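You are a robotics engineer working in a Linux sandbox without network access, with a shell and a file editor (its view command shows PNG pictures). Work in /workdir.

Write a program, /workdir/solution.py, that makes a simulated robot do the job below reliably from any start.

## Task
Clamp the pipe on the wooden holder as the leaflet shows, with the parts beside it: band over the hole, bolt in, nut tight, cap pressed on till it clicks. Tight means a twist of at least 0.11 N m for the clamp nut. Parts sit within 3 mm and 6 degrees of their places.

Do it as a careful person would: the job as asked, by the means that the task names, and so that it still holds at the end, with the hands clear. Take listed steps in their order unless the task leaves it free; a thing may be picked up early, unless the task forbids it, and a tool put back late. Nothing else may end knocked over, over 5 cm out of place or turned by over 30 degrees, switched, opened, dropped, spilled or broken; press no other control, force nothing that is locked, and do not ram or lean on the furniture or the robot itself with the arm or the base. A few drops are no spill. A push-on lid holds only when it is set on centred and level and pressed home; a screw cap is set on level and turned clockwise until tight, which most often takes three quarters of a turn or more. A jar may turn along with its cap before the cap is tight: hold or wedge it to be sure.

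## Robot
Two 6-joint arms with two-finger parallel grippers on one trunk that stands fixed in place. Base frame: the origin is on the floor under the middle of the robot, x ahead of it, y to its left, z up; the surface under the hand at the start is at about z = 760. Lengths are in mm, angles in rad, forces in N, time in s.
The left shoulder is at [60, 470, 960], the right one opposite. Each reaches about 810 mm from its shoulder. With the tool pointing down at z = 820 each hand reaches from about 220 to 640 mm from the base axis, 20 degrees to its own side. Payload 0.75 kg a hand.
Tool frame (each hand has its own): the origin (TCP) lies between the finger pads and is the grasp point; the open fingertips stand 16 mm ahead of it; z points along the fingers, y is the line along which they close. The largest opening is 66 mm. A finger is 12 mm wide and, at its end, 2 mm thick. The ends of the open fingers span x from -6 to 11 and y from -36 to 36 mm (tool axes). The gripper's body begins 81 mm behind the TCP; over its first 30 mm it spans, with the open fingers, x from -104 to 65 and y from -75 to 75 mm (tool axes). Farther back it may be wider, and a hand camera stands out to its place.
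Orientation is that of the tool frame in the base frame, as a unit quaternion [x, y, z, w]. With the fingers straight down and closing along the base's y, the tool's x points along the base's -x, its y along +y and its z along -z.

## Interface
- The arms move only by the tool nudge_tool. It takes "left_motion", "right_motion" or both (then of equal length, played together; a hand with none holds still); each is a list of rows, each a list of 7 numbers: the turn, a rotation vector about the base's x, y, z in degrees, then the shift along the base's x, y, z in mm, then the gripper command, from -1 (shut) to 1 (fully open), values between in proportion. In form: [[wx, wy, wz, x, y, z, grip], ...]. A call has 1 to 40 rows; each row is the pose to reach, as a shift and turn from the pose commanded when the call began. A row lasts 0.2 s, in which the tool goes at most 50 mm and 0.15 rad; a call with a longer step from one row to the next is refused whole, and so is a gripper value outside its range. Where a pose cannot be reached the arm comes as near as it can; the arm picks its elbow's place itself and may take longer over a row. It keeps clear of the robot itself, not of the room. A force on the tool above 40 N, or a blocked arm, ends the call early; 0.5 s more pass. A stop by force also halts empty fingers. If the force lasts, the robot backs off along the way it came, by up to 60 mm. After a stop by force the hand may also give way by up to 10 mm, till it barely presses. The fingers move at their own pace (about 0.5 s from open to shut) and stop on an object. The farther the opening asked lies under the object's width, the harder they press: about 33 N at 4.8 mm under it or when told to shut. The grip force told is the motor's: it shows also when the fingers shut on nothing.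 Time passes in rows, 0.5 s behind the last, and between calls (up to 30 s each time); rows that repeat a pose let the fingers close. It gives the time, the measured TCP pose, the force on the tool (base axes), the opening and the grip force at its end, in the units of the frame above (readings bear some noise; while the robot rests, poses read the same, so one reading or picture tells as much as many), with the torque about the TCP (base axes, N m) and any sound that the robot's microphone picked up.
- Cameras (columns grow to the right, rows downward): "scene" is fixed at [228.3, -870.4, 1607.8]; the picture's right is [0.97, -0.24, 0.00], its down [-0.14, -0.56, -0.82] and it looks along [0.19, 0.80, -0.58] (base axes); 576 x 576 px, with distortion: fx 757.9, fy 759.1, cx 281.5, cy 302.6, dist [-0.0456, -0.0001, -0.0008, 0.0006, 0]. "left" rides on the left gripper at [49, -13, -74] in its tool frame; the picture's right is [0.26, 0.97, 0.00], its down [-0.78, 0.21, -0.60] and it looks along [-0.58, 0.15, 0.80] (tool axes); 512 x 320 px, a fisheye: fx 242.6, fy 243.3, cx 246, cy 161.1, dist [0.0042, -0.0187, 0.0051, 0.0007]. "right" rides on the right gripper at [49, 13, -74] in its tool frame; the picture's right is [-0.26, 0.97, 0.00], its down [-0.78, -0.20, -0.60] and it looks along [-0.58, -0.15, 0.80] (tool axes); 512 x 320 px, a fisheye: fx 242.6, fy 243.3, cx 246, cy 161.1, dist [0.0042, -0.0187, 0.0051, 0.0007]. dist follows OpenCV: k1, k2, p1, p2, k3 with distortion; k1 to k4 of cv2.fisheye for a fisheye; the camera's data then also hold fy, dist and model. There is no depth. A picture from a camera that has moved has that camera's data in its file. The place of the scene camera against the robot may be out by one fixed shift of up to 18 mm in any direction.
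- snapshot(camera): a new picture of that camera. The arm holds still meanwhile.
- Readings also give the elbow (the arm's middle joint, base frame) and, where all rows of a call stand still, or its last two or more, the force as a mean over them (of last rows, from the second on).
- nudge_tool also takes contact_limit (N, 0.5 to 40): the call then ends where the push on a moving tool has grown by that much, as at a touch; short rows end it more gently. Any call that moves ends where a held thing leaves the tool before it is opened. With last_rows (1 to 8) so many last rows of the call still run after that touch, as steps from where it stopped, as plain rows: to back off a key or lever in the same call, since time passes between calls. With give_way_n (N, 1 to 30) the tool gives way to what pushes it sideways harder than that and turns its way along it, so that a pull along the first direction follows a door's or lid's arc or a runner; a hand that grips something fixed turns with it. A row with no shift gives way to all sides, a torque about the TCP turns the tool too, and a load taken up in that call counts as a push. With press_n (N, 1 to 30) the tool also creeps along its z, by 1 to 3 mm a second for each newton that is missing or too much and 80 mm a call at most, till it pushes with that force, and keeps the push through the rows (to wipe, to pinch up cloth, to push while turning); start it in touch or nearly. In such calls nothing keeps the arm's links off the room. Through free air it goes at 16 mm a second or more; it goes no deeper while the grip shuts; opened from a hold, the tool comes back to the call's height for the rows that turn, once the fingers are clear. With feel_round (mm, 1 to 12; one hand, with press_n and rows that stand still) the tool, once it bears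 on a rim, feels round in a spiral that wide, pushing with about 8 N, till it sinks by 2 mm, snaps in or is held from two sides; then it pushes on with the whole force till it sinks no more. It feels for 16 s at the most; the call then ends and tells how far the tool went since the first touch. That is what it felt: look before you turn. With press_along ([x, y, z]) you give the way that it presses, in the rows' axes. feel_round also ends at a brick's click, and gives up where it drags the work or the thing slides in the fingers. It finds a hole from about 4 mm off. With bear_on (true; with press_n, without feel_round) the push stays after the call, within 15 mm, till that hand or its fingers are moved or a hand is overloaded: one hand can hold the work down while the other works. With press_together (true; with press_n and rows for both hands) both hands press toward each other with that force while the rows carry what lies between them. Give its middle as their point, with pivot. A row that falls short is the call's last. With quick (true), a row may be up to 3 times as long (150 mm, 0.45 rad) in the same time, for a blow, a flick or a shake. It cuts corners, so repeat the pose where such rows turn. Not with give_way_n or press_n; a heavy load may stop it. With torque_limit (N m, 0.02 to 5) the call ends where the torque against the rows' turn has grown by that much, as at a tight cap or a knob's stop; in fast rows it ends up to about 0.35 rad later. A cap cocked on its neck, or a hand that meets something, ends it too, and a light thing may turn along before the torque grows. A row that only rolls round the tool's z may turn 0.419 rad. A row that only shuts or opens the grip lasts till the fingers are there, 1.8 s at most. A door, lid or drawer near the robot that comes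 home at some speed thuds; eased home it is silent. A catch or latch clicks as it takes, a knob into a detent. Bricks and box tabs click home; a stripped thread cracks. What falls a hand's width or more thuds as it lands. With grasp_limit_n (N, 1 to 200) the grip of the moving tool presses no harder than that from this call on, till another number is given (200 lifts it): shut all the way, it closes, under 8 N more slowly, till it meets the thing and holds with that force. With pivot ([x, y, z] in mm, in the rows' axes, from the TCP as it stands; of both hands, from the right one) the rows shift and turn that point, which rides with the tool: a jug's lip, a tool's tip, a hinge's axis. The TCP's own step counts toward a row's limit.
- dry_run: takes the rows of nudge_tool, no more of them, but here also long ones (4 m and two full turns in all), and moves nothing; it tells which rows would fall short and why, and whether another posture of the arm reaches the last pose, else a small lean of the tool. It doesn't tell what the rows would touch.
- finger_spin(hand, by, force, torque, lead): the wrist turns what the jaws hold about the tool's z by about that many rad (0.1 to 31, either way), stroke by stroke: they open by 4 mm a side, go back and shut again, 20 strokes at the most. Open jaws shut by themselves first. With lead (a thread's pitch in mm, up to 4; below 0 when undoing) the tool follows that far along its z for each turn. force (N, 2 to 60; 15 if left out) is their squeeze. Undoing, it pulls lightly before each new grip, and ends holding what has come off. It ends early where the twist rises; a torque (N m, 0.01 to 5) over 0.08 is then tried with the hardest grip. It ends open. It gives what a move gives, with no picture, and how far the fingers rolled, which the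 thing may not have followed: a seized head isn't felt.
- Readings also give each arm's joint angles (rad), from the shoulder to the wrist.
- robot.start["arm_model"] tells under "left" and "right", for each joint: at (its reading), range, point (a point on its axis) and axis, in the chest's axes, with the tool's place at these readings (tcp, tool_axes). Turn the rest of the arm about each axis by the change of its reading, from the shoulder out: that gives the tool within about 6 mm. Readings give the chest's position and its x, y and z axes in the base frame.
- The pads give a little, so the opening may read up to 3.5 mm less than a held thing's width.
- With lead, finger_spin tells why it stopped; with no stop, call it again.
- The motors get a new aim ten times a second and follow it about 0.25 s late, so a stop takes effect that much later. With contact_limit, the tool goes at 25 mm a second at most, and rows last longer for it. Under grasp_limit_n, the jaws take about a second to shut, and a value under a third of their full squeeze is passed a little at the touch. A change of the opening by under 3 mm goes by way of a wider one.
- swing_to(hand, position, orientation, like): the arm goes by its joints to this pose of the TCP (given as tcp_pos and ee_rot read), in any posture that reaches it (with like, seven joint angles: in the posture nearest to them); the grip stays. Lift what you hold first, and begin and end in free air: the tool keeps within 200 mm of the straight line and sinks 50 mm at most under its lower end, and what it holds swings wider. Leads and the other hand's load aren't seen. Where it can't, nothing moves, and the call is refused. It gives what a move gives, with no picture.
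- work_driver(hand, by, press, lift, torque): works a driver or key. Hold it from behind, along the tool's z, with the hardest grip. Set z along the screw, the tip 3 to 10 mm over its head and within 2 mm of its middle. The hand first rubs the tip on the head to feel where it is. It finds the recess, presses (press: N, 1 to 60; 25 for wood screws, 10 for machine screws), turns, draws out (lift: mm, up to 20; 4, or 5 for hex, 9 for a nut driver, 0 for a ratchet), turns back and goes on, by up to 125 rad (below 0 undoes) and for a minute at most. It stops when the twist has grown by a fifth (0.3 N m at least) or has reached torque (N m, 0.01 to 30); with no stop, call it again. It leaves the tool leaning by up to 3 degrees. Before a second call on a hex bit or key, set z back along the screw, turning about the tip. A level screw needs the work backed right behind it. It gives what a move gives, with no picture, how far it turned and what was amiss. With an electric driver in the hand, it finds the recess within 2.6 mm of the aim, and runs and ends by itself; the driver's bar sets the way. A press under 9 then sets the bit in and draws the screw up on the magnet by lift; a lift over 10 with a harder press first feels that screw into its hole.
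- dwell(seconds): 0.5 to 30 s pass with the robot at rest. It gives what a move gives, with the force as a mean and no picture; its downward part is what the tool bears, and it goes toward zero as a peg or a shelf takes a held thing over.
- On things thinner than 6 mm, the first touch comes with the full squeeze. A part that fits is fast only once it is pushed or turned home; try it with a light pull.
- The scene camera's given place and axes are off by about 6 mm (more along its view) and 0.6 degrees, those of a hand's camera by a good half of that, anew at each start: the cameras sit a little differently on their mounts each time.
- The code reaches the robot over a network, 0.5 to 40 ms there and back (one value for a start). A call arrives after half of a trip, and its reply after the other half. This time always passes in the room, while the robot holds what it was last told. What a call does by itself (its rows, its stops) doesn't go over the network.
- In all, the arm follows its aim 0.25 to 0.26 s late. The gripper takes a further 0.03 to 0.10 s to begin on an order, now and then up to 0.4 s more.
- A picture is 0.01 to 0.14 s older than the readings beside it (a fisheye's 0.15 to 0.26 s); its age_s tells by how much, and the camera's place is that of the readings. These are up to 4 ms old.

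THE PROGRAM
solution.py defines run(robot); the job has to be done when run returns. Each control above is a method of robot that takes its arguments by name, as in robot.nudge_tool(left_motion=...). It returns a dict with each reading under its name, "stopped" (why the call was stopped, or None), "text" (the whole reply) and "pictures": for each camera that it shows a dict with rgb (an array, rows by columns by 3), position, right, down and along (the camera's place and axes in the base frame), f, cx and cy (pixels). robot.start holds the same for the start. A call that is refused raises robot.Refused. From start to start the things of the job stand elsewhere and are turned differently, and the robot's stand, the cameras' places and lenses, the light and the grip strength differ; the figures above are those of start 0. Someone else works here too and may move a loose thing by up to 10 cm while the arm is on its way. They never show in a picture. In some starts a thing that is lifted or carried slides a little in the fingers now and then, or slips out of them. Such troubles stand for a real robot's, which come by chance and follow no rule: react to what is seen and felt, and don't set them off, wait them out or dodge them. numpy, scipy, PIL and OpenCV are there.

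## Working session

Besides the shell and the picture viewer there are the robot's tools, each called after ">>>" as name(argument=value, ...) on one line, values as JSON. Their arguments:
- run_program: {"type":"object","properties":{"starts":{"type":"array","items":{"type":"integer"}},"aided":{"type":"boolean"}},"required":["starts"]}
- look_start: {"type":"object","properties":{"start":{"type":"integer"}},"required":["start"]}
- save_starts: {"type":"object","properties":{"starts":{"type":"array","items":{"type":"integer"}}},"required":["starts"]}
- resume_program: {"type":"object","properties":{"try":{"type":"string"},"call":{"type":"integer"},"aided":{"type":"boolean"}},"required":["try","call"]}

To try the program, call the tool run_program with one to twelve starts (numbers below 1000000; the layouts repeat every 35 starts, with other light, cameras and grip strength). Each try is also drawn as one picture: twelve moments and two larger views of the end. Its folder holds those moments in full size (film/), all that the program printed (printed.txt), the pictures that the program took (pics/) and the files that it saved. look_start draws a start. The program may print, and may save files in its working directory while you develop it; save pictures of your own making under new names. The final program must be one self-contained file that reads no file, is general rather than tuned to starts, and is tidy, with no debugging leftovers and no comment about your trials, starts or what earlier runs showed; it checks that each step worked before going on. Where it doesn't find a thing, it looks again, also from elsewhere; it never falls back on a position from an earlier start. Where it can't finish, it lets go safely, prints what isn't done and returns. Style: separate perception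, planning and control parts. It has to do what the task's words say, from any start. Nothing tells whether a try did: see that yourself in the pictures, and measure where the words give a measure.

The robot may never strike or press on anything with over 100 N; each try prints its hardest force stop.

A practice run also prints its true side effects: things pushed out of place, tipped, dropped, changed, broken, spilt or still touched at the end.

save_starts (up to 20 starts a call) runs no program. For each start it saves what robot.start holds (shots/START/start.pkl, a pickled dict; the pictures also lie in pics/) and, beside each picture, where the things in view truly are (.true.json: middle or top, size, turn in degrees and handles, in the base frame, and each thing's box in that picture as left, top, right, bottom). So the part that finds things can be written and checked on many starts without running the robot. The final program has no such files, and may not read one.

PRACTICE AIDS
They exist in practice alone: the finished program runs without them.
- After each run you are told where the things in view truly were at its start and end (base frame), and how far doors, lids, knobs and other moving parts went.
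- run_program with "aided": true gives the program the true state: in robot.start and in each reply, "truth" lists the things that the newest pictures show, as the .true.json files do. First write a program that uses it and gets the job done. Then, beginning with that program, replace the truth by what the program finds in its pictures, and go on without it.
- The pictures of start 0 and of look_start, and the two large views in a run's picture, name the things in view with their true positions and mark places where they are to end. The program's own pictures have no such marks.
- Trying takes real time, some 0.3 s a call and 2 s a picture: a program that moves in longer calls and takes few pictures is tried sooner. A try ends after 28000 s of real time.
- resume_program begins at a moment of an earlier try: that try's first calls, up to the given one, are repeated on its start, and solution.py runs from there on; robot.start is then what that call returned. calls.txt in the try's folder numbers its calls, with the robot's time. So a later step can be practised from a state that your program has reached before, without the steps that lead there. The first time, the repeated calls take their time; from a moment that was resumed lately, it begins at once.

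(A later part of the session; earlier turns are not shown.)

```bash
cd /workdir; for s in 2 25 11 34 5 12; do echo "== $s"; grep -E "Setback|END|Not done|clamped|CAPPED|MOVED|Trace|^FIT_|^SEARCH|^TAKE|review|^TIGHTEN|^TRUE|stopped|Stopped" runs/022_start$s/log.txt | cut -c1-190; done
```

```text
== 2
SEARCH  #10 t41
FIT_BAND  #50 t170
FIT_BOLT  #118 t306
SEARCH  #126 t330
SEARCH  #142 t371
SEARCH  #158 t407
SEARCH  #174 t446
SEARCH  #190 t487
Setback: the bolt was not found.
TAKE_STOCK bolt #201 t514
  #207 review {'band': np.True_}
FIT_BOLT  #207 t528
  #289 review {'band': np.True_, 'bolt': np.True_}
FIT_NUT  #289 t718
TIGHTEN  #329 t826
Setback: the fingers did not find the nut.
TAKE_STOCK nut #422 t1013
  #428 review {'band': np.True_, 'bolt': np.True_, 'nut': np.False_}
FIT_NUT  #428 t1032
Setback: the fingers did not get to the nut.
TAKE_STOCK nut #448 t1090
  #454 review {'band': np.True_, 'bolt': np.True_, 'nut': np.False_}
FIT_NUT  #454 t1108
SEARCH  #473 t1158
SEARCH  #584 t1541
SEARCH  #670 t1851
SEARCH  #766 t2194
CAPPED
END calls 800 wall 2293 cpu 330 mem 289 {'nudge_tool': (512, 1620), 'snapshot': (288, 320)}
== 25
SEARCH  #10 t44
FIT_BAND  #33 t132
  #82 nudge_tool: stopped in row 14 (left hand): the held thing left the tool; the commanded pose is now the measured one
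Setback: the band slipped out of the fingers.
TAKE_STOCK band #84 t230
  #91 review {'band': np.False_}
FIT_BAND  #91 t247
SEARCH  #91 t247
FIT_BOLT  #182 t469
  #298 review {'band': np.True_, 'bolt': np.True_}
FIT_NUT  #298 t703
TIGHTEN  #339 t800
  #351 nudge_tool: stopped in row 31 (left hand): the torque grew by the amount asked; the commanded pose is now the measured one
  #448 nudge_tool: stopped in row 13 (left hand): the torque grew by the amount asked; the commanded pose is now the measured one
TRUE_UP  #466 t1140
  #488 review {'band': np.True_, 'bolt': np.True_, 'nut': np.False_}
FIT_CAP  #488 t1184
The pipe is clamped.
END calls 581 wall 1414 cpu 157 mem 190 {'nudge_tool': (419, 1048), 'snapshot': (162, 189)}
== 11
SEARCH  #10 t39
FIT_BAND  #57 t201
Setback: the band is not over the hole.
TAKE_STOCK band #107 t310
  #114 review {'band': np.True_}
FIT_BAND  #114 t326
FIT_BOLT  #137 t371
  #216 review {'band': np.True_, 'bolt': np.True_}
FIT_NUT  #216 t556
TIGHTEN  #251 t636
  #327 nudge_tool: stopped in row 7 (left hand): the held thing left the tool; the commanded pose is now the measured one
Setback: the fingers slipped off the nut.
TAKE_STOCK nut #331 t915
  #338 review {'band': np.True_, 'bolt': np.True_, 'nut': np.False_}
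FIT_NUT  #338 t935
TIGHTEN  #351 t968
  #356 nudge_tool: stopped in row 11 (left hand): the held thing left the tool; the commanded pose is now the measured one
Setback: the fingers slipped off the nut.
TAKE_STOCK nut #361 t1004
  #368 review {'band': np.True_, 'bolt': np.True_, 'nut': np.True_}
FIT_NUT  #368 t1023
TIGHTEN  #383 t1060
  #391 nudge_tool: stopped in row 20 (left hand): the torque grew by the amount asked; the commanded pose is now the measured one
TRUE_UP  #412 t1114
  #421 review {'band': np.True_, 'bolt': np.True_, 'nut': np.False_}
Setback: the tight nut is not in its place.
TAKE_STOCK nut #422 t1148
  #428 review {'band': np.True_, 'bolt': np.True_, 'nut': np.False_}
FIT_NUT  #428 t1164
  #440 nudge_tool: stopped in row 9 (left hand): the held thing left the tool; the commanded pose is now the measured one
Setback: the fingers slipped off the nut.
TAKE_STOCK nut #444 t1208
  #451 review {'band': np.True_, 'bolt': np.True_, 'nut': np.False_}
FIT_NUT  #451 t1226
  #464 nudge_tool: stopped in row 9 (left hand): the held thing left the tool; the commanded pose is now the measured one
Setback: the fingers slipped off the nut.
TAKE_STOCK nut #468 t1273
  #475 review {'band': np.True_, 'bolt': np.True_, 'nut': np.False_}
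FIT_NUT  #475 t1294
TIGHTEN  #490 t1332
  #501 nudge_tool: stopped in row 9 (left hand): the torque grew by the amount asked; the commanded pose is now the measured one
  #524 nudge_tool: stopped in row 1 (left hand): the held thing left the tool; the commanded pose is now the measured one
Setback: the fingers slipped off the nut.
TAKE_STOCK nut #528 t1396
  #535 review {'band': np.True_, 'bolt': np.True_, 'nut': np.False_}
FIT_NUT  #535 t1416
  #554 nudge_tool: stopped in row 9 (left hand): the held thing left the tool; the commanded pose is now the measured one
Setback: the fingers slipped off the nut.
TAKE_STOCK nut #558 t1463
  #565 review {'band': np.True_, 'bolt': np.True_, 'nut': np.False_}
FIT_NUT  #565 t1482
  #582 nudge_tool: stopped in row 7 (left hand): the held thing left the tool; the commanded pose is now the measured one
Setback: the fingers slipped off the nut.
TAKE_STOCK nut #586 t1527
Traceback (most recent call last):
  File "solution.py", line 2033, in review
END calls 589 wall 1534 cpu 184 mem 219 {'nudge_tool': (417, 1136), 'snapshot': (172, 194)}
== 34
SEARCH  #10 t34
FIT_BAND  #30 t105
FIT_BOLT  #78 t200
  #154 review {'band': np.True_, 'bolt': np.True_}
FIT_NUT  #154 t377
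TIGHTEN  #189 t462
  #265 nudge_tool: stopped in row 5 (left hand): the torque grew by the amount asked; the commanded pose is now the measured one
TRUE_UP  #282 t730
  #309 review {'band': np.True_, 'bolt': np.True_, 'nut': np.False_}
FIT_CAP  #309 t784
  MOVED cap [338.0, 32.0, 777.0] -> [337.0, 45.0, 777.0] -87.0 90 at #339
The pipe is clamped.
END calls 388 wall 956 cpu 109 mem 194 {'nudge_tool': (257, 684), 'snapshot': (131, 153)}
== 5
SEARCH  #10 t40
FIT_BAND  #54 t179
Setback: the band slipped out of the fingers.
TAKE_STOCK band #69 t206
  #76 review {'band': np.False_}
FIT_BAND  #76 t224
SEARCH  #76 t224
  #115 nudge_tool: stopped in row 11 (right hand): the force on the tool passed its limit at 40 N (the readings are from after the stop); the commanded pose is now the measured one
Setback: the band ran into something.
TAKE_STOCK band #120 t335
  #127 review {'band': np.True_}
FIT_BAND  #127 t353
FIT_BOLT  #158 t412
  #235 review {'band': np.True_, 'bolt': np.True_}
FIT_NUT  #235 t596
TIGHTEN  #295 t744
  #499 nudge_tool: stopped in row 12 (right hand): the torque grew by the amount asked; the commanded pose is now the measured one
TRUE_UP  #516 t1218
  #526 review {'band': np.True_, 'bolt': np.True_, 'nut': np.True_}
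FIT_CAP  #526 t1248
The pipe is clamped.
END calls 572 wall 1369 cpu 161 mem 212 {'nudge_tool': (402, 992), 'snapshot': (170, 198)}
== 12
SEARCH  #10 t34
FIT_BAND  #55 t173
  #109 nudge_tool: stopped in row 8 (right hand): the force on the tool passed its limit at 40 N (the readings are from after the stop); the commanded pose is now the measured one
Setback: the band ran into something.
TAKE_STOCK band #114 t313
  #120 review {'band': np.True_}
FIT_BAND  #120 t330
  #141 nudge_tool: stopped in row 8 (right hand): the force on the tool passed its limit at 40 N (the readings are from after the stop); the commanded pose is now the measured one
Setback: the band ran into something.
TAKE_STOCK band #146 t378
  #152 review {'band': np.True_}
FIT_BAND  #152 t394
FIT_BOLT  #182 t460
Setback: the band did not slide.
TAKE_STOCK bolt #273 t655
  #280 review {'band': np.True_}
FIT_BOLT  #280 t672
  #388 review {'band': np.True_, 'bolt': np.True_}
FIT_NUT  #388 t906
TIGHTEN  #436 t1012
  #535 nudge_tool: stopped in row 30 (left hand): the torque grew by the amount asked; the commanded pose is now the measured one
TRUE_UP  #550 t1355
  #560 review {'band': np.True_, 'bolt': np.True_, 'nut': np.True_}
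FIT_CAP  #560 t1381
The pipe is clamped.
END calls 602 wall 1489 cpu 179 mem 229 {'nudge_tool': (418, 1082), 'snapshot': (184, 212)}
```

```bash
cd /workdir; cat tl.sh; W=150 ./tl.sh 022_start11 236 362 | grep -v " r band ok"
```

```text
#!/bin/bash
# tl.sh run first last : log between call numbers, without plain successful looks
awk -v a=$2 -v b=$3 '{ if (match($0,/#[0-9]+/)) n=substr($0,RSTART+1,RLENGTH-1)+0; if (n>=a && n<=b) print }' /workdir/runs/$1/log.txt | cut -c1-${W:-150}
  #236 line l (-0.6 -1.2 -0.8)(-0.1 0.1 -0.1) F(1 0 2) tip(-37.1 -1.1 79.6)
  #237 l band ok 0.33 n125 d0.4/2 (0.1 0.5 49.3) r0.6 y0 E(1.4 0.1 -0.5) T t0 y0
  #237 l nut ok 0.26 n35 d1.0/0 (-37.3 -1.3 77.8) t0 y-15 E(1.0 -0.6 1.9) T t1 y166 slip(-1 -1 -0 1 1 -0)
  #238 r nut ok 0.28 n33 d0.2/1 (-37.4 -1.2 77.7) t1 y-15 E(0.9 -0.5 1.9) T t1 y166 slip(-1 -1 -0 1 0 -0)
  #240 settle l True n2 q2 1.37 (0.3 -0.3 -1.3)(0.9 -0.9 -0.1) F(3 -2 -4)
  #241 l band ok 0.31 n111 d0.2/1 (0.1 0.5 49.4) r1.3 y0 E(1.4 0.2 -0.3) T t0 y0
  #241 l nut ok 0.25 n35 d0.2/0 (-36.3 0.3 72.4) t1 y-15 E(0.9 -0.1 0.5) T t1 y166 slip(-1 -1 -0 1 0 -0)
  #242 r nut ok 0.32 n33 d0.4/0 (-36.3 0.4 72.0) t2 y-15 E(1.0 -0.0 0.2) T t1 y166 slip(-1 -0 -0 1 0 -0)
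  #243 step l (0.7 -0.6 3.3)(1.3 -0.8 -0.2) F(-5 4 6) tip(-35.1 -0.3 69.1)
  #244 roll 60 True q5 0.730 lag 5 M 0.04 gap 13.3 tip(-35.1 -1.0 69.6) F(-0 -0 -1)
  #245 step l (-1.0 0.5 -3.1)(0.1 0.2 -0.5) F(3 -2 -5) tip(-36.2 -0.5 73.5)
  #246 l band ok 0.32 n132 d0.2/0 (0.0 -0.7 49.3) r9.9 y0 E(1.6 -0.0 0.1) T t8 y-1
  #246 l nut ok 0.32 n36 d0.4/1 (-36.3 0.3 71.8) t2 y-75 E(0.9 1.1 0.9) T t1 y106 slip(-2 -1 -1 1 -1 -0)
  #247 r nut ok 0.29 n54 d0.4/1 (-36.3 0.1 71.4) t2 y-75 E(0.9 0.9 0.6) T t1 y106 slip(-2 -1 -1 1 -1 -0)
  #248 step l (-0.2 -0.1 1.2)(-0.7 0.0 -0.0) F(-1 1 4) tip(-33.7 0.2 69.8)
  #250 l band ok 0.34 n154 d0.4/0 (0.1 0.1 49.4) r2.6 y-0 E(1.4 -0.2 0.1) T t0 y0
TIGHTEN  #251 t636
  #252 settle l True n1 q2 1.37 (0.0 0.4 0.1)(-0.3 -0.3 0.1) F(-5 3 1)
  #253 roll -180 True q5 -2.410 lag -9 M -0.06 gap 24.2 tip(-34.0 1.1 63.7) F(1 0 0)
  #254 settle l True n1 q2 1.37 (0.2 -0.3 -0.7)(-0.3 -0.3 -0.1) F(1 0 -1)
  #255 set_gap l 13.8 f 22.4
CENTRE  #255 t643
  #256 roll 293 True q5 2.695 lag 10 M 0.12 gap 13.8 tip(-33.2 -1.5 64.3) F(5 -3 -1)
  #258 l band ok 0.30 n113 d0.5/1 (-0.1 -2.2 49.4) r-0.8 y-0 E(1.2 -0.5 -0.8) T t0 y0
  #261 roll -300 True q5 -2.534 lag -4 M -0.07 gap 24.6 tip(-32.8 -1.3 64.4) F(3 -2 -0)
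  #262 settle l True n1 q2 1.37 (1.0 -0.1 0.2)(-0.7 -0.7 -0.0) F(5 -3 -1)
  #263 set_gap l 13.6 f 22.6
CENTRE  #263 t675
  #264 step l (0.2 -1.8 -0.0)(0.1 -0.1 -0.0) F(4 -2 1) tip(-33.5 -1.8 64.5)
  #265 step l (0.2 -1.5 -0.1)(0.7 -0.2 0.3) F(2 -3 -0) tip(-33.3 0.3 64.4)
  #267 roll 300 True q5 2.681 lag 13 M 0.12 gap 13.5 tip(-33.7 0.3 64.2) F(4 -4 -0)
  #269 l band ok 0.31 n111 d0.4/3 (-0.1 -0.3 49.4) r-0.2 y0 E(1.2 -0.6 -0.6) T t0 y0
  #272 roll -300 True q5 -2.546 lag -6 M -0.06 gap 24.3 tip(-34.6 1.0 63.6) F(2 0 -1)
  #273 settle l True n1 q2 1.38 (-0.0 -0.3 0.1)(-0.1 -0.9 0.2) F(3 -2 -1)
  #274 set_gap l 13.5 f 22.4
CENTRE  #274 t713
  #276 roll 300 True q5 2.681 lag 10 M 0.11 gap 13.4 tip(-33.7 -1.7 64.8) F(4 -3 -0)
  #278 l band ok 0.32 n110 d0.5/3 (-0.1 -2.1 49.4) r-0.2 y0 E(1.2 -0.4 -0.6) T t0 y0
  #281 roll -300 True q5 -2.541 lag -11 M -0.10 gap 23.6 tip(-33.3 -2.0 65.2) F(1 -0 -0)
  #282 settle l True n1 q2 1.38 (0.8 -0.0 0.9)(-0.4 -1.2 0.2) F(-3 3 1)
  #283 set_gap l 13.7 f 22.6
CENTRE  #283 t744
  #284 step l (-0.4 -0.5 0.0)(0.3 0.1 -0.1) F(-1 -0 1) tip(-34.3 -0.9 62.9)
  #286 roll 300 True q5 2.681 lag 7 M 0.08 gap 13.6 tip(-34.5 -0.7 63.9) F(2 -2 -0)
  #288 l band ok 0.34 n111 d0.5/1 (-0.1 -1.1 49.4) r-0.8 y0 E(1.2 -0.4 -0.8) T t0 y0
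  #291 roll -300 True q5 -2.548 lag -4 M -0.06 gap 24.5 tip(-32.8 -0.5 64.7) F(0 -0 -1)
  #292 settle l True n1 q2 1.38 (0.3 0.9 0.4)(0.2 -1.2 -0.1) F(-5 3 1)
  #293 set_gap l 13.9 f 22.8
CENTRE  #293 t781
  #295 roll 300 True q5 2.683 lag 11 M 0.12 gap 13.8 tip(-35.0 -0.6 63.3) F(-0 -1 -2)
  #297 l band ok 0.32 n110 d0.5/1 (-0.1 -1.2 49.4) r-0.8 y-0 E(1.2 -0.5 -0.8) T t0 y0
  #300 roll -300 True q5 -2.543 lag -7 M -0.05 gap 24.6 tip(-34.8 -0.3 63.0) F(-1 0 -0)
  #301 settle l True n1 q2 1.39 (-0.5 0.6 1.0)(0.2 -1.2 0.0) F(-0 1 -2)
  #302 set_gap l 13.4 f 23.4
CENTRE  #302 t815
  #304 roll 300 True q5 2.683 lag 8 M 0.13 gap 13.4 tip(-34.5 -1.1 63.3) F(-4 2 0)
  #306 l band ok 0.34 n110 d0.5/1 (-0.1 -2.1 49.4) r-0.8 y-0 E(1.2 -0.4 -0.8) T t0 y0
  #308 settle l True n1 q2 1.38 (-0.1 0.1 1.8)(-0.2 -1.3 -0.2) F(-2 1 3)
  #310 roll -300 True q5 -2.543 lag -6 M 0.02 gap 24.5 tip(-33.1 -1.7 63.4) F(3 -1 -1)
  #312 settle l True n2 q2 1.39 (0.8 -0.4 -0.7)(-0.3 -1.5 -0.2) F(1 -1 3)
  #313 set_gap l 13.7 f 23.0
CENTRE  #313 t853
  #314 step l (0.2 -1.8 -0.0)(0.0 -0.0 -0.0) F(5 -4 -1) tip(-33.8 -1.8 60.9)
  #315 step l (0.8 -0.8 0.2)(0.7 -0.2 -0.2) F(2 -1 -1) tip(-33.0 1.0 61.1)
  #316 step l (-0.3 0.5 -0.1)(-0.1 0.1 0.2) F(-1 0 -1) tip(-33.3 0.5 61.0)
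  #318 roll 300 True q5 2.691 lag 10 M 0.11 gap 13.7 tip(-32.7 -0.2 61.3) F(2 -1 0)
  #320 l band ok 0.31 n108 d0.5/1 (-0.1 -0.3 49.4) r-0.7 y0 E(1.2 -0.6 -0.8) T t0 y0
  #323 roll -300 True q5 -2.532 lag -10 M -0.07 gap 24.5 tip(-32.6 0.4 61.9) F(0 1 -0)
  #325 settle l True n2 q2 1.39 (1.1 0.4 0.9)(0.2 -1.5 -0.1) F(-2 1 -1)
  #326 set_gap l 13.5 f 23.2
CENTRE  #326 t898
  #327 nudge_tool: stopped in row 7 (left hand): the held thing left the tool; the commanded pose is now the measured one
  #327 roll 300 False q5 -1.895 lag -0 M -0.11 gap 0.0 tip(-34.8 -3.7 62.2) F(0 1 -0)
Setback: the fingers slipped off the nut.
FREE_HANDS  #327 t903
TAKE_STOCK nut #331 t915
  #334 l band ok 0.49 n158 d0.3/0 (0.1 17.7 49.3) r-0.1 y-0 E(1.4 0.4 -0.7) T t0 y0
  #334 l bolt ok 0.22 n35 d0.5/1 (-39.8 17.8 38.2) t0 y-0 E(-4.4 0.5 0.2) T t0 y-4
  #334 l nut ok 0.21 n62 d0.5/2 (-39.6 17.3 67.0) t0 y32 E(-4.3 -0.1 10.1) T t0 y154
  #336 l band ok 0.43 n133 d0.2/1 (0.0 17.8 49.3) r1.1 y0 E(1.3 0.5 -0.4) T t0 y0
  #336 l bolt NO 0.18 n19 d0.0/0 (-41.5 17.7 38.8) t1 y0 E(-5.9 0.4 0.8) T t0 y-4
  #336 l nut ok 0.26 n32 d1.1/1 (-34.5 17.0 57.9) t2 y40 E(0.9 -0.4 1.0) T t0 y154
  #338 l band ok 0.37 n184 d0.9/2 (-0.1 17.2 49.3) r0.2 y-0 E(1.2 -0.0 -0.6) T t0 y0
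  #338 l bolt ok 0.24 n28 d0.3/0 (-34.2 17.5 38.2) t0 y-0 E(1.2 0.3 0.2) T t0 y-4
  #338 l nut ok 0.20 n68 d0.2/1 (-34.1 17.4 57.1) t0 y31 E(1.3 0.1 0.3) T t0 y154
  #338 review {'band': np.True_, 'bolt': np.True_, 'nut': np.False_}
FIT_NUT  #338 t935
REACH_FOR_NUT  #338 t935
  #342 l band ok 0.47 n116 d0.4/1 (0.1 17.8 49.3) r-0.8 y-0 E(1.4 0.5 -0.9) T t0 y0
  #342 l nut ok 0.23 n68 d0.6/3 (-35.0 17.6 58.6) t0 y33 E(0.3 0.3 1.7) T t0 y154
  #346 settle l True n1 q2 1.41 (0.6 0.1 0.9)(0.5 0.2 -0.3) F(4 -2 -2)
  #347 set_gap l 13.5 f 23.2
  #348 roll -60 True q5 -1.133 lag 4 M -0.08 gap 13.5 tip(-35.4 18.5 62.1) F(-5 3 -1)
  #350 l band ok 0.35 n140 d0.3/2 (0.0 19.1 49.4) r-1.4 y-0 E(1.3 0.8 -1.0) T t0 y0
TIGHTEN  #351 t968
  #352 roll -60 True q5 -2.176 lag -1 M -0.03 gap 24.2 tip(-35.7 18.8 62.3) F(0 -0 0)
  #354 settle l True n2 q2 1.41 (-0.7 -0.3 1.4)(0.7 0.1 0.3) F(-3 2 2)
  #355 set_gap l 13.2 f 22.7
CENTRE  #355 t974
  #356 nudge_tool: stopped in row 11 (left hand): the held thing left the tool; the commanded pose is now the measured one
  #356 step l (0.6 0.0 4.1)(-1.6 -2.1 0.5) F(2 -2 1) tip(-33.9 -0.2 66.3)
  #357 roll 282 True q5 2.698 lag 2 M 0.06 gap 0.0 tip(-34.7 -1.3 67.7) F(-4 3 0)
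Setback: the fingers slipped off the nut.
FREE_HANDS  #357 t989
TAKE_STOCK nut #361 t1004
```

```bash
cd /workdir; W=150 ./tl.sh 022_start11 368 560 | grep -v " r band ok\|bolt ok\|bolt NO"; RAW=1 SC=5 COLS=3 ./py show.py runs/022_start11 259,321,351,342,343,350 "holder:(-34,5,62)"
```

```text
  #368 l band ok 0.39 n191 d0.2/1 (-0.1 3.8 49.3) r-1.7 y-0 E(1.3 -1.5 -1.2) T t0 y0
  #368 l nut ok 0.16 n68 d0.6/2 (-34.4 3.7 58.3) t1 y32 E(0.8 -1.6 1.5) T t0 y218
  #368 review {'band': np.True_, 'bolt': np.True_, 'nut': np.True_}
FIT_NUT  #368 t1023
REACH_FOR_NUT  #368 t1023
  #372 l band ok 0.41 n121 d0.3/2 (0.1 4.9 49.3) r0.3 y-0 E(1.4 -0.3 -0.6) T t0 y0
  #372 l nut ok 0.24 n68 d0.3/1 (-34.3 5.2 57.7) t1 y39 E(1.1 -0.1 0.9) T t0 y218
  #376 settle l True n1 q2 1.39 (-0.6 1.0 -1.0)(0.4 -0.1 -0.3) F(6 -3 -1)
  #378 settle l True n2 q2 1.40 (0.6 0.7 1.5)(0.0 -0.9 -0.1) F(8 -5 -2)
  #379 set_gap l 13.2 f 23.5
  #380 roll -60 True q5 -1.243 lag -2 M -0.11 gap 13.2 tip(-34.7 6.4 63.5) F(-3 2 0)
  #382 l band ok 0.34 n149 d0.4/3 (0.0 6.8 49.4) r0.1 y-0 E(1.3 0.5 -0.6) T t0 y0
TIGHTEN  #383 t1060
  #384 settle l True n1 q2 1.41 (0.7 1.3 0.4)(0.3 -1.2 -0.1) F(-1 0 3)
  #385 roll -60 True q5 -2.286 lag -11 M -0.04 gap 24.5 tip(-34.1 8.0 61.9) F(2 -1 -0)
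  #387 settle l True n2 q2 1.41 (-0.9 -0.0 1.0)(0.0 -1.0 -0.0) F(2 -1 0)
  #388 set_gap l 13.3 f 22.7
CENTRE  #388 t1068
  #389 step l (-1.8 2.0 -0.1)(-1.3 0.5 -0.2) F(-2 1 0) tip(-36.4 2.4 61.9)
  #390 step l (-1.1 1.9 0.3)(-0.6 0.3 -0.1) F(-1 1 -0) tip(-37.4 0.1 62.2)
  #391 nudge_tool: stopped in row 20 (left hand): the torque grew by the amount asked; the commanded pose is now the measured one
  #391 roll 284 False q5 0.180 lag -0 M -0.09 gap 13.4 tip(-37.3 0.0 61.3) F(0 0 0)
WRENCH  #391 t1086
  #392 roll 2 True q5 0.182 lag 26 M 0.30 gap 13.4 tip(-37.3 0.0 61.3) F(0 -2 0)
  #393 roll 2 True q5 0.208 lag 28 M 0.34 gap 13.4 tip(-37.3 0.0 61.3) F(-0 0 0)
  #395 l band ok 0.35 n120 d0.4/2 (-0.0 -0.6 49.3) r0.5 y0 E(1.3 -0.9 -0.6) T t0 y0
  #399 settle l True n3 q2 1.42 (-0.9 0.7 1.2)(-1.6 -0.7 0.3) F(-0 0 -1)
  #400 set_gap l 13.7 f 23.5
WRENCH  #400 t1098
  #401 roll 2 True q5 0.211 lag 21 M 0.29 gap 13.8 tip(-36.9 -0.4 62.2) F(-1 1 -0)
  #402 roll 2 True q5 0.234 lag 26 M 0.31 gap 13.8 tip(-37.0 -0.2 62.2) F(1 -2 0)
  #403 roll 2 True q5 0.267 lag 21 M 0.26 gap 13.8 tip(-37.2 0.0 62.1) F(-3 1 -0)
  #404 roll 2 True q5 0.293 lag 23 M 0.25 gap 13.9 tip(-37.7 0.4 62.0) F(2 -2 -1)
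  #405 roll 2 True q5 0.321 lag 23 M 0.24 gap 14.0 tip(-37.8 0.5 61.7) F(5 -3 0)
  #406 roll 2 True q5 0.351 lag 21 M 0.19 gap 14.1 tip(-37.9 0.6 61.8) F(1 -1 2)
  #407 roll 2 True q5 0.379 lag 20 M 0.23 gap 14.1 tip(-38.0 0.6 61.7) F(4 -4 1)
  #408 roll 2 True q5 0.407 lag 20 M 0.20 gap 14.2 tip(-38.1 0.7 61.6) F(4 -3 1)
  #409 roll 2 True q5 0.440 lag 15 M 0.20 gap 14.5 tip(-38.1 0.7 61.6) F(2 -1 0)
  #411 l band ok 0.29 n140 d0.3/0 (-0.0 -0.9 49.3) r2.7 y0 E(1.3 -0.2 0.1) T t0 y0
TRUE_UP  #412 t1114
  #417 l band ok 0.41 n150 d0.2/0 (0.0 -0.8 49.3) r0.0 y-0 E(1.3 -0.1 -0.7) T t0 y0
  #417 l nut ok 0.21 n68 d0.4/1 (-37.4 -0.6 56.8) t0 y21 E(0.8 0.1 -0.1) T t0 y140
  #419 l band ok 0.44 n180 d0.2/1 (0.0 -0.7 49.3) r0.9 y-0 E(1.3 0.1 -0.4) T t0 y0
  #419 l nut ok 0.26 n68 d0.3/1 (-37.8 -0.6 57.4) t1 y21 E(0.5 0.1 0.5) T t0 y140
  #421 l band ok 0.36 n195 d0.2/1 (-0.1 -1.5 49.3) r-1.6 y-0 E(1.2 -0.8 -1.2) T t0 y0
  #421 l nut ok 0.19 n68 d0.4/1 (-37.4 -1.7 58.2) t2 y19 E(0.7 -1.1 1.3) T t0 y140
  #421 review {'band': np.True_, 'bolt': np.True_, 'nut': np.False_}
Setback: the tight nut is not in its place.
FREE_HANDS  #421 t1143
TAKE_STOCK nut #422 t1148
  #424 l band ok 0.45 n148 d0.2/0 (0.1 -0.7 49.3) r-0.3 y-0 E(1.4 0.0 -0.8) T t0 y0
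  #424 l nut ok 0.21 n68 d0.2/1 (-37.6 -0.6 57.0) t0 y21 E(0.7 0.1 0.1) T t0 y140
  #426 l band ok 0.42 n181 d0.1/1 (0.0 -0.7 49.3) r1.0 y-0 E(1.3 0.1 -0.4) T t0 y0
  #426 l nut ok 0.25 n68 d0.2/0 (-37.7 -0.6 57.3) t1 y20 E(0.6 0.1 0.5) T t0 y140
  #428 l band ok 0.36 n197 d0.3/2 (-0.1 -1.5 49.3) r-0.9 y0 E(1.2 -0.8 -1.0) T t0 y0
  #428 l nut ok 0.16 n68 d0.7/1 (-37.5 -1.1 62.0) t1 y19 E(0.7 -0.4 5.2) T t0 y140
  #428 review {'band': np.True_, 'bolt': np.True_, 'nut': np.False_}
FIT_NUT  #428 t1164
REACH_FOR_NUT  #428 t1164
  #432 l band ok 0.45 n127 d0.2/2 (0.1 -0.5 49.3) r0.3 y-0 E(1.4 0.3 -0.6) T t0 y0
  #432 l nut ok 0.24 n60 d0.4/0 (-37.9 -0.2 57.8) t1 y20 E(0.5 0.6 1.0) T t0 y140
  #435 settle l True n1 q2 1.37 (-0.6 -0.0 1.4)(0.2 0.1 0.6) F(-1 1 -2)
  #437 roll 60 True q5 0.113 lag 21 M 0.03 gap 24.4 tip(-39.6 0.2 62.7) F(4 -2 -1)
  #438 settle l True n1 q2 1.38 (0.4 -0.4 -0.0)(0.4 0.1 0.2) F(7 -3 -0)
  #439 set_gap l 13.5 f 23.5
  #440 nudge_tool: stopped in row 9 (left hand): the held thing left the tool; the commanded pose is now the measured one
  #440 roll -60 False q5 -0.627 lag -0 M 0.05 gap 0.3 tip(-47.5 -4.1 60.6) F(1 -0 0)
Setback: the fingers slipped off the nut.
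FREE_HANDS  #440 t1196
TAKE_STOCK nut #444 t1208
  #447 l band ok 0.44 n173 d0.2/0 (-0.0 -2.5 49.3) r-0.3 y0 E(1.3 0.2 -0.8) T t0 y0
  #447 l nut ok 0.18 n68 d0.1/0 (-37.4 -2.5 56.8) t0 y20 E(0.9 0.2 -0.0) T t0 y141
  #449 l band ok 0.44 n182 d0.2/0 (0.0 -2.4 49.3) r0.4 y-0 E(1.3 0.3 -0.6) T t0 y0
  #449 l nut ok 0.24 n68 d0.1/0 (-37.8 -2.4 57.3) t0 y20 E(0.5 0.3 0.4) T t0 y141
  #451 l band ok 0.38 n196 d0.3/2 (-0.1 -3.3 49.3) r-0.4 y0 E(1.2 -0.6 -0.8) T t0 y0
  #451 l nut ok 0.17 n68 d0.3/3 (-38.0 -3.5 60.6) t1 y17 E(0.3 -0.8 3.7) T t0 y141
  #451 review {'band': np.True_, 'bolt': np.True_, 'nut': np.False_}
FIT_NUT  #451 t1226
REACH_FOR_NUT  #451 t1226
  #455 l band ok 0.47 n123 d0.3/0 (0.1 -2.2 49.3) r-0.4 y-0 E(1.4 0.5 -0.8) T t0 y0
  #455 l nut ok 0.20 n60 d0.3/4 (-37.8 -2.2 57.6) t1 y14 E(0.6 0.6 0.8) T t0 y141
  #458 settle l True n1 q2 1.36 (-0.8 -0.2 -0.6)(0.3 0.3 -0.1) F(-1 1 0)
  #460 roll 60 True q5 0.222 lag 1 M 0.05 gap 24.4 tip(-38.6 -1.0 60.6) F(-2 1 -1)
  #462 settle l True n2 q2 1.36 (-0.4 1.0 -0.9)(1.2 0.9 -0.1) F(-5 4 -0)
  #463 set_gap l 13.5 f 22.8
  #464 nudge_tool: stopped in row 9 (left hand): the held thing left the tool; the commanded pose is now the measured one
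  #464 roll -60 False q5 -0.693 lag -0 M 0.08 gap 0.0 tip(-47.6 -6.7 59.9) F(0 0 0)
Setback: the fingers slipped off the nut.
FREE_HANDS  #464 t1261
TAKE_STOCK nut #468 t1273
  #471 l band ok 0.39 n178 d0.2/0 (0.0 -18.2 49.3) r-0.2 y-0 E(1.3 -0.4 -0.8) T t0 y0
  #471 l nut ok 0.15 n68 d0.5/0 (-37.7 -18.3 66.6) t0 y20 E(0.5 -0.6 9.7) T t0 y141
  #473 l band ok 0.46 n210 d0.6/1 (0.1 -17.7 49.3) r0.5 y-0 E(1.4 0.1 -0.6) T t0 y0
  #473 l nut ok 0.20 n60 d0.1/1 (-37.9 -17.7 57.4) t1 y9 E(0.4 0.0 0.6) T t0 y141
  #475 l band ok 0.37 n188 d0.3/1 (-0.1 -18.5 49.3) r-0.5 y0 E(1.2 -0.8 -0.9) T t0 y0
  #475 l nut ok 0.18 n68 d1.0/1 (-35.8 -18.9 59.0) t0 y31 E(2.5 -1.2 2.2) T t0 y141
  #475 review {'band': np.True_, 'bolt': np.True_, 'nut': np.False_}
FIT_NUT  #475 t1294
REACH_FOR_NUT  #475 t1294
  #479 l band ok 0.44 n107 d0.5/0 (0.1 -17.9 49.4) r-0.1 y-0 E(1.4 -0.1 -0.7) T t0 y0
  #479 l nut ok 0.21 n60 d0.3/0 (-38.2 -17.5 59.0) t0 y20 E(0.1 0.2 2.2) T t0 y141
  #482 settle l True n1 q2 1.31 (-0.6 0.8 -0.5)(0.4 0.3 -0.0) F(-2 1 -1)
  #484 roll 60 True q5 0.077 lag 11 M 0.10 gap 24.1 tip(-39.2 -15.9 60.1) F(1 0 0)
  #485 settle l True n1 q2 1.31 (-0.7 0.6 -0.7)(0.8 1.0 -0.4) F(-2 1 -1)
  #486 set_gap l 13.4 f 23.1
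  #487 roll -60 True q5 -0.956 lag -8 M -0.09 gap 13.9 tip(-38.7 -17.6 60.5) F(-2 1 0)
  #489 l band ok 0.38 n104 d0.6/1 (0.1 -17.3 49.4) r-1.2 y-0 E(1.4 -0.6 -1.0) T t0 y0
TIGHTEN  #490 t1332
  #491 settle l True n1 q2 1.30 (-1.4 -0.6 1.7)(1.0 0.8 -0.1) F(-5 3 -1)
  #492 roll -60 True q5 -2.000 lag -11 M -0.06 gap 23.5 tip(-38.1 -17.5 63.1) F(-4 1 -0)
  #494 settle l True n2 q2 1.30 (-0.2 -1.2 -1.1)(0.8 0.8 0.1) F(3 -2 -1)
  #495 set_gap l 13.6 f 23.0
CENTRE  #495 t1338
  #496 step l (-1.9 -0.3 -0.0)(-0.2 -0.3 0.0) F(-2 0 -1) tip(-35.7 -18.7 60.2)
  #497 step l (-2.3 -1.0 0.2)(-0.2 -0.5 -0.1) F(2 -2 1) tip(-34.2 -19.7 60.4)
  #498 step l (-1.0 -4.5 0.2)(0.9 2.0 -0.3) F(3 -4 -1) tip(-35.1 -5.5 60.6)
  #499 step l (-0.2 -1.1 0.4)(1.6 0.1 -0.5) F(-2 0 0) tip(-35.3 0.9 61.0)
  #500 step l (-0.8 -0.5 0.8)(-0.6 0.3 -0.4) F(-7 3 -0) tip(-36.1 -1.4 61.8)
  #501 nudge_tool: stopped in row 9 (left hand): the torque grew by the amount asked; the commanded pose is now the measured one
  #501 roll 267 False q5 -0.894 lag -0 M -0.05 gap 13.6 tip(-37.2 -1.6 62.2) F(-0 -0 0)
WRENCH  #501 t1355
  #502 roll 2 True q5 -0.887 lag 21 M 0.24 gap 13.7 tip(-37.1 -1.5 62.7) F(-6 3 -2)
  #503 roll 2 True q5 -0.860 lag 22 M 0.25 gap 13.6 tip(-37.3 -1.4 62.8) F(-2 2 -0)
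  #504 roll 2 True q5 -0.841 lag 31 M 0.32 gap 13.7 tip(-37.2 -1.6 62.7) F(3 -2 0)
  #505 roll 2 True q5 -0.808 lag 26 M 0.25 gap 13.9 tip(-37.5 -1.5 62.9) F(-0 -0 -1)
  #506 roll 2 True q5 -0.782 lag 27 M 0.34 gap 14.0 tip(-37.6 -1.5 62.9) F(4 -3 0)
  #508 l band ok 0.36 n95 d0.2/2 (0.1 -1.4 49.3) r0.7 y-0 E(1.4 0.4 -0.5) T t0 y0
  #510 settle l True n1 q2 1.34 (-0.2 -0.6 1.5)(1.1 0.8 0.2) F(10 -6 -2)
  #511 roll 60 True q5 0.237 lag 25 M 0.12 gap 24.0 tip(-34.9 -0.3 62.1) F(1 -2 -1)
  #515 settle l True n4 q2 1.35 (0.2 1.2 1.6)(1.6 0.6 0.2) F(-2 1 -0)
  #516 set_gap l 13.9 f 23.1
WRENCH  #516 t1375
  #517 roll 2 True q5 0.237 lag 28 M 0.24 gap 13.9 tip(-37.7 -0.7 61.7) F(1 -1 -1)
  #518 roll 2 True q5 0.271 lag 22 M 0.20 gap 13.9 tip(-38.1 -0.4 61.7) F(-3 2 0)
  #519 roll 2 True q5 0.295 lag 26 M 0.25 gap 13.9 tip(-38.1 -0.2 61.1) F(5 -4 1)
  #520 roll 2 True q5 0.326 lag 23 M 0.25 gap 13.9 tip(-38.1 -0.1 61.1) F(-0 -1 2)
  #521 roll 2 True q5 0.353 lag 24 M 0.19 gap 14.0 tip(-38.2 0.0 61.1) F(1 -1 2)
  #522 roll 2 True q5 0.379 lag 26 M 0.16 gap 14.0 tip(-38.2 0.1 61.2) F(-0 -0 2)
  #523 roll 2 True q5 0.407 lag 25 M 0.17 gap 14.0 tip(-38.4 0.3 61.4) F(0 -2 1)
  #524 nudge_tool: stopped in row 1 (left hand): the held thing left the tool; the commanded pose is now the measured one
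  #524 roll 2 False q5 0.436 lag -0 M 0.01 gap 0.0 tip(-39.6 -2.7 61.1) F(-1 -0 1)
Setback: the fingers slipped off the nut.
FREE_HANDS  #524 t1384
TAKE_STOCK nut #528 t1396
  #531 l band ok 0.39 n181 d0.1/1 (-0.0 -15.5 49.3) r0.8 y-0 E(1.3 -0.8 -0.5) T t0 y0
  #531 l nut ok 0.19 n68 d0.2/2 (-36.6 -15.2 57.4) t1 y21 E(0.8 -0.5 0.6) T t0 y142
  #533 l band ok 0.44 n202 d0.4/0 (0.0 -15.1 49.3) r0.4 y-0 E(1.3 -0.4 -0.6) T t0 y0
  #533 l nut ok 0.20 n60 d0.1/0 (-36.5 -15.2 57.2) t0 y20 E(0.9 -0.5 0.3) T t0 y142
  #535 l band ok 0.39 n187 d0.3/1 (-0.1 -16.0 49.3) r-0.7 y0 E(1.2 -1.3 -0.9) T t0 y0
  #535 l nut ok 0.19 n68 d0.4/0 (-36.4 -16.2 58.6) t1 y20 E(0.8 -1.5 1.7) T t0 y142
  #535 review {'band': np.True_, 'bolt': np.True_, 'nut': np.False_}
FIT_NUT  #535 t1416
REACH_FOR_NUT  #535 t1416
  #539 l band ok 0.45 n107 d0.5/0 (0.1 -15.4 49.4) r0.0 y-0 E(1.4 -0.7 -0.6) T t0 y0
  #539 l nut ok 0.23 n60 d0.5/1 (-36.6 -14.8 57.4) t1 y19 E(0.7 -0.1 0.5) T t0 y142
  #545 settle l True n4 q2 1.33 (-0.6 -1.4 -1.3)(-0.4 -0.2 0.2) F(5 -4 -1)
  #547 settle l True n1 q2 1.34 (-2.0 -0.8 -0.3)(-0.1 0.4 0.1) F(-1 1 -1)
  #548 roll 60 True q5 0.096 lag 10 M 0.09 gap 24.5 tip(-39.0 -15.5 61.1) F(-1 0 -0)
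  #552 settle l True n4 q2 1.33 (-0.2 -0.5 1.5)(0.2 0.2 0.2) F(-0 -0 3)
  #553 set_gap l 13.5 f 22.9
  #554 nudge_tool: stopped in row 9 (left hand): the held thing left the tool; the commanded pose is now the measured one
  #554 roll -60 False q5 -0.721 lag -0 M 0.08 gap 0.3 tip(-46.4 -21.1 60.3) F(0 -1 0)
Setback: the fingers slipped off the nut.
FREE_HANDS  #554 t1452
TAKE_STOCK nut #558 t1463
```

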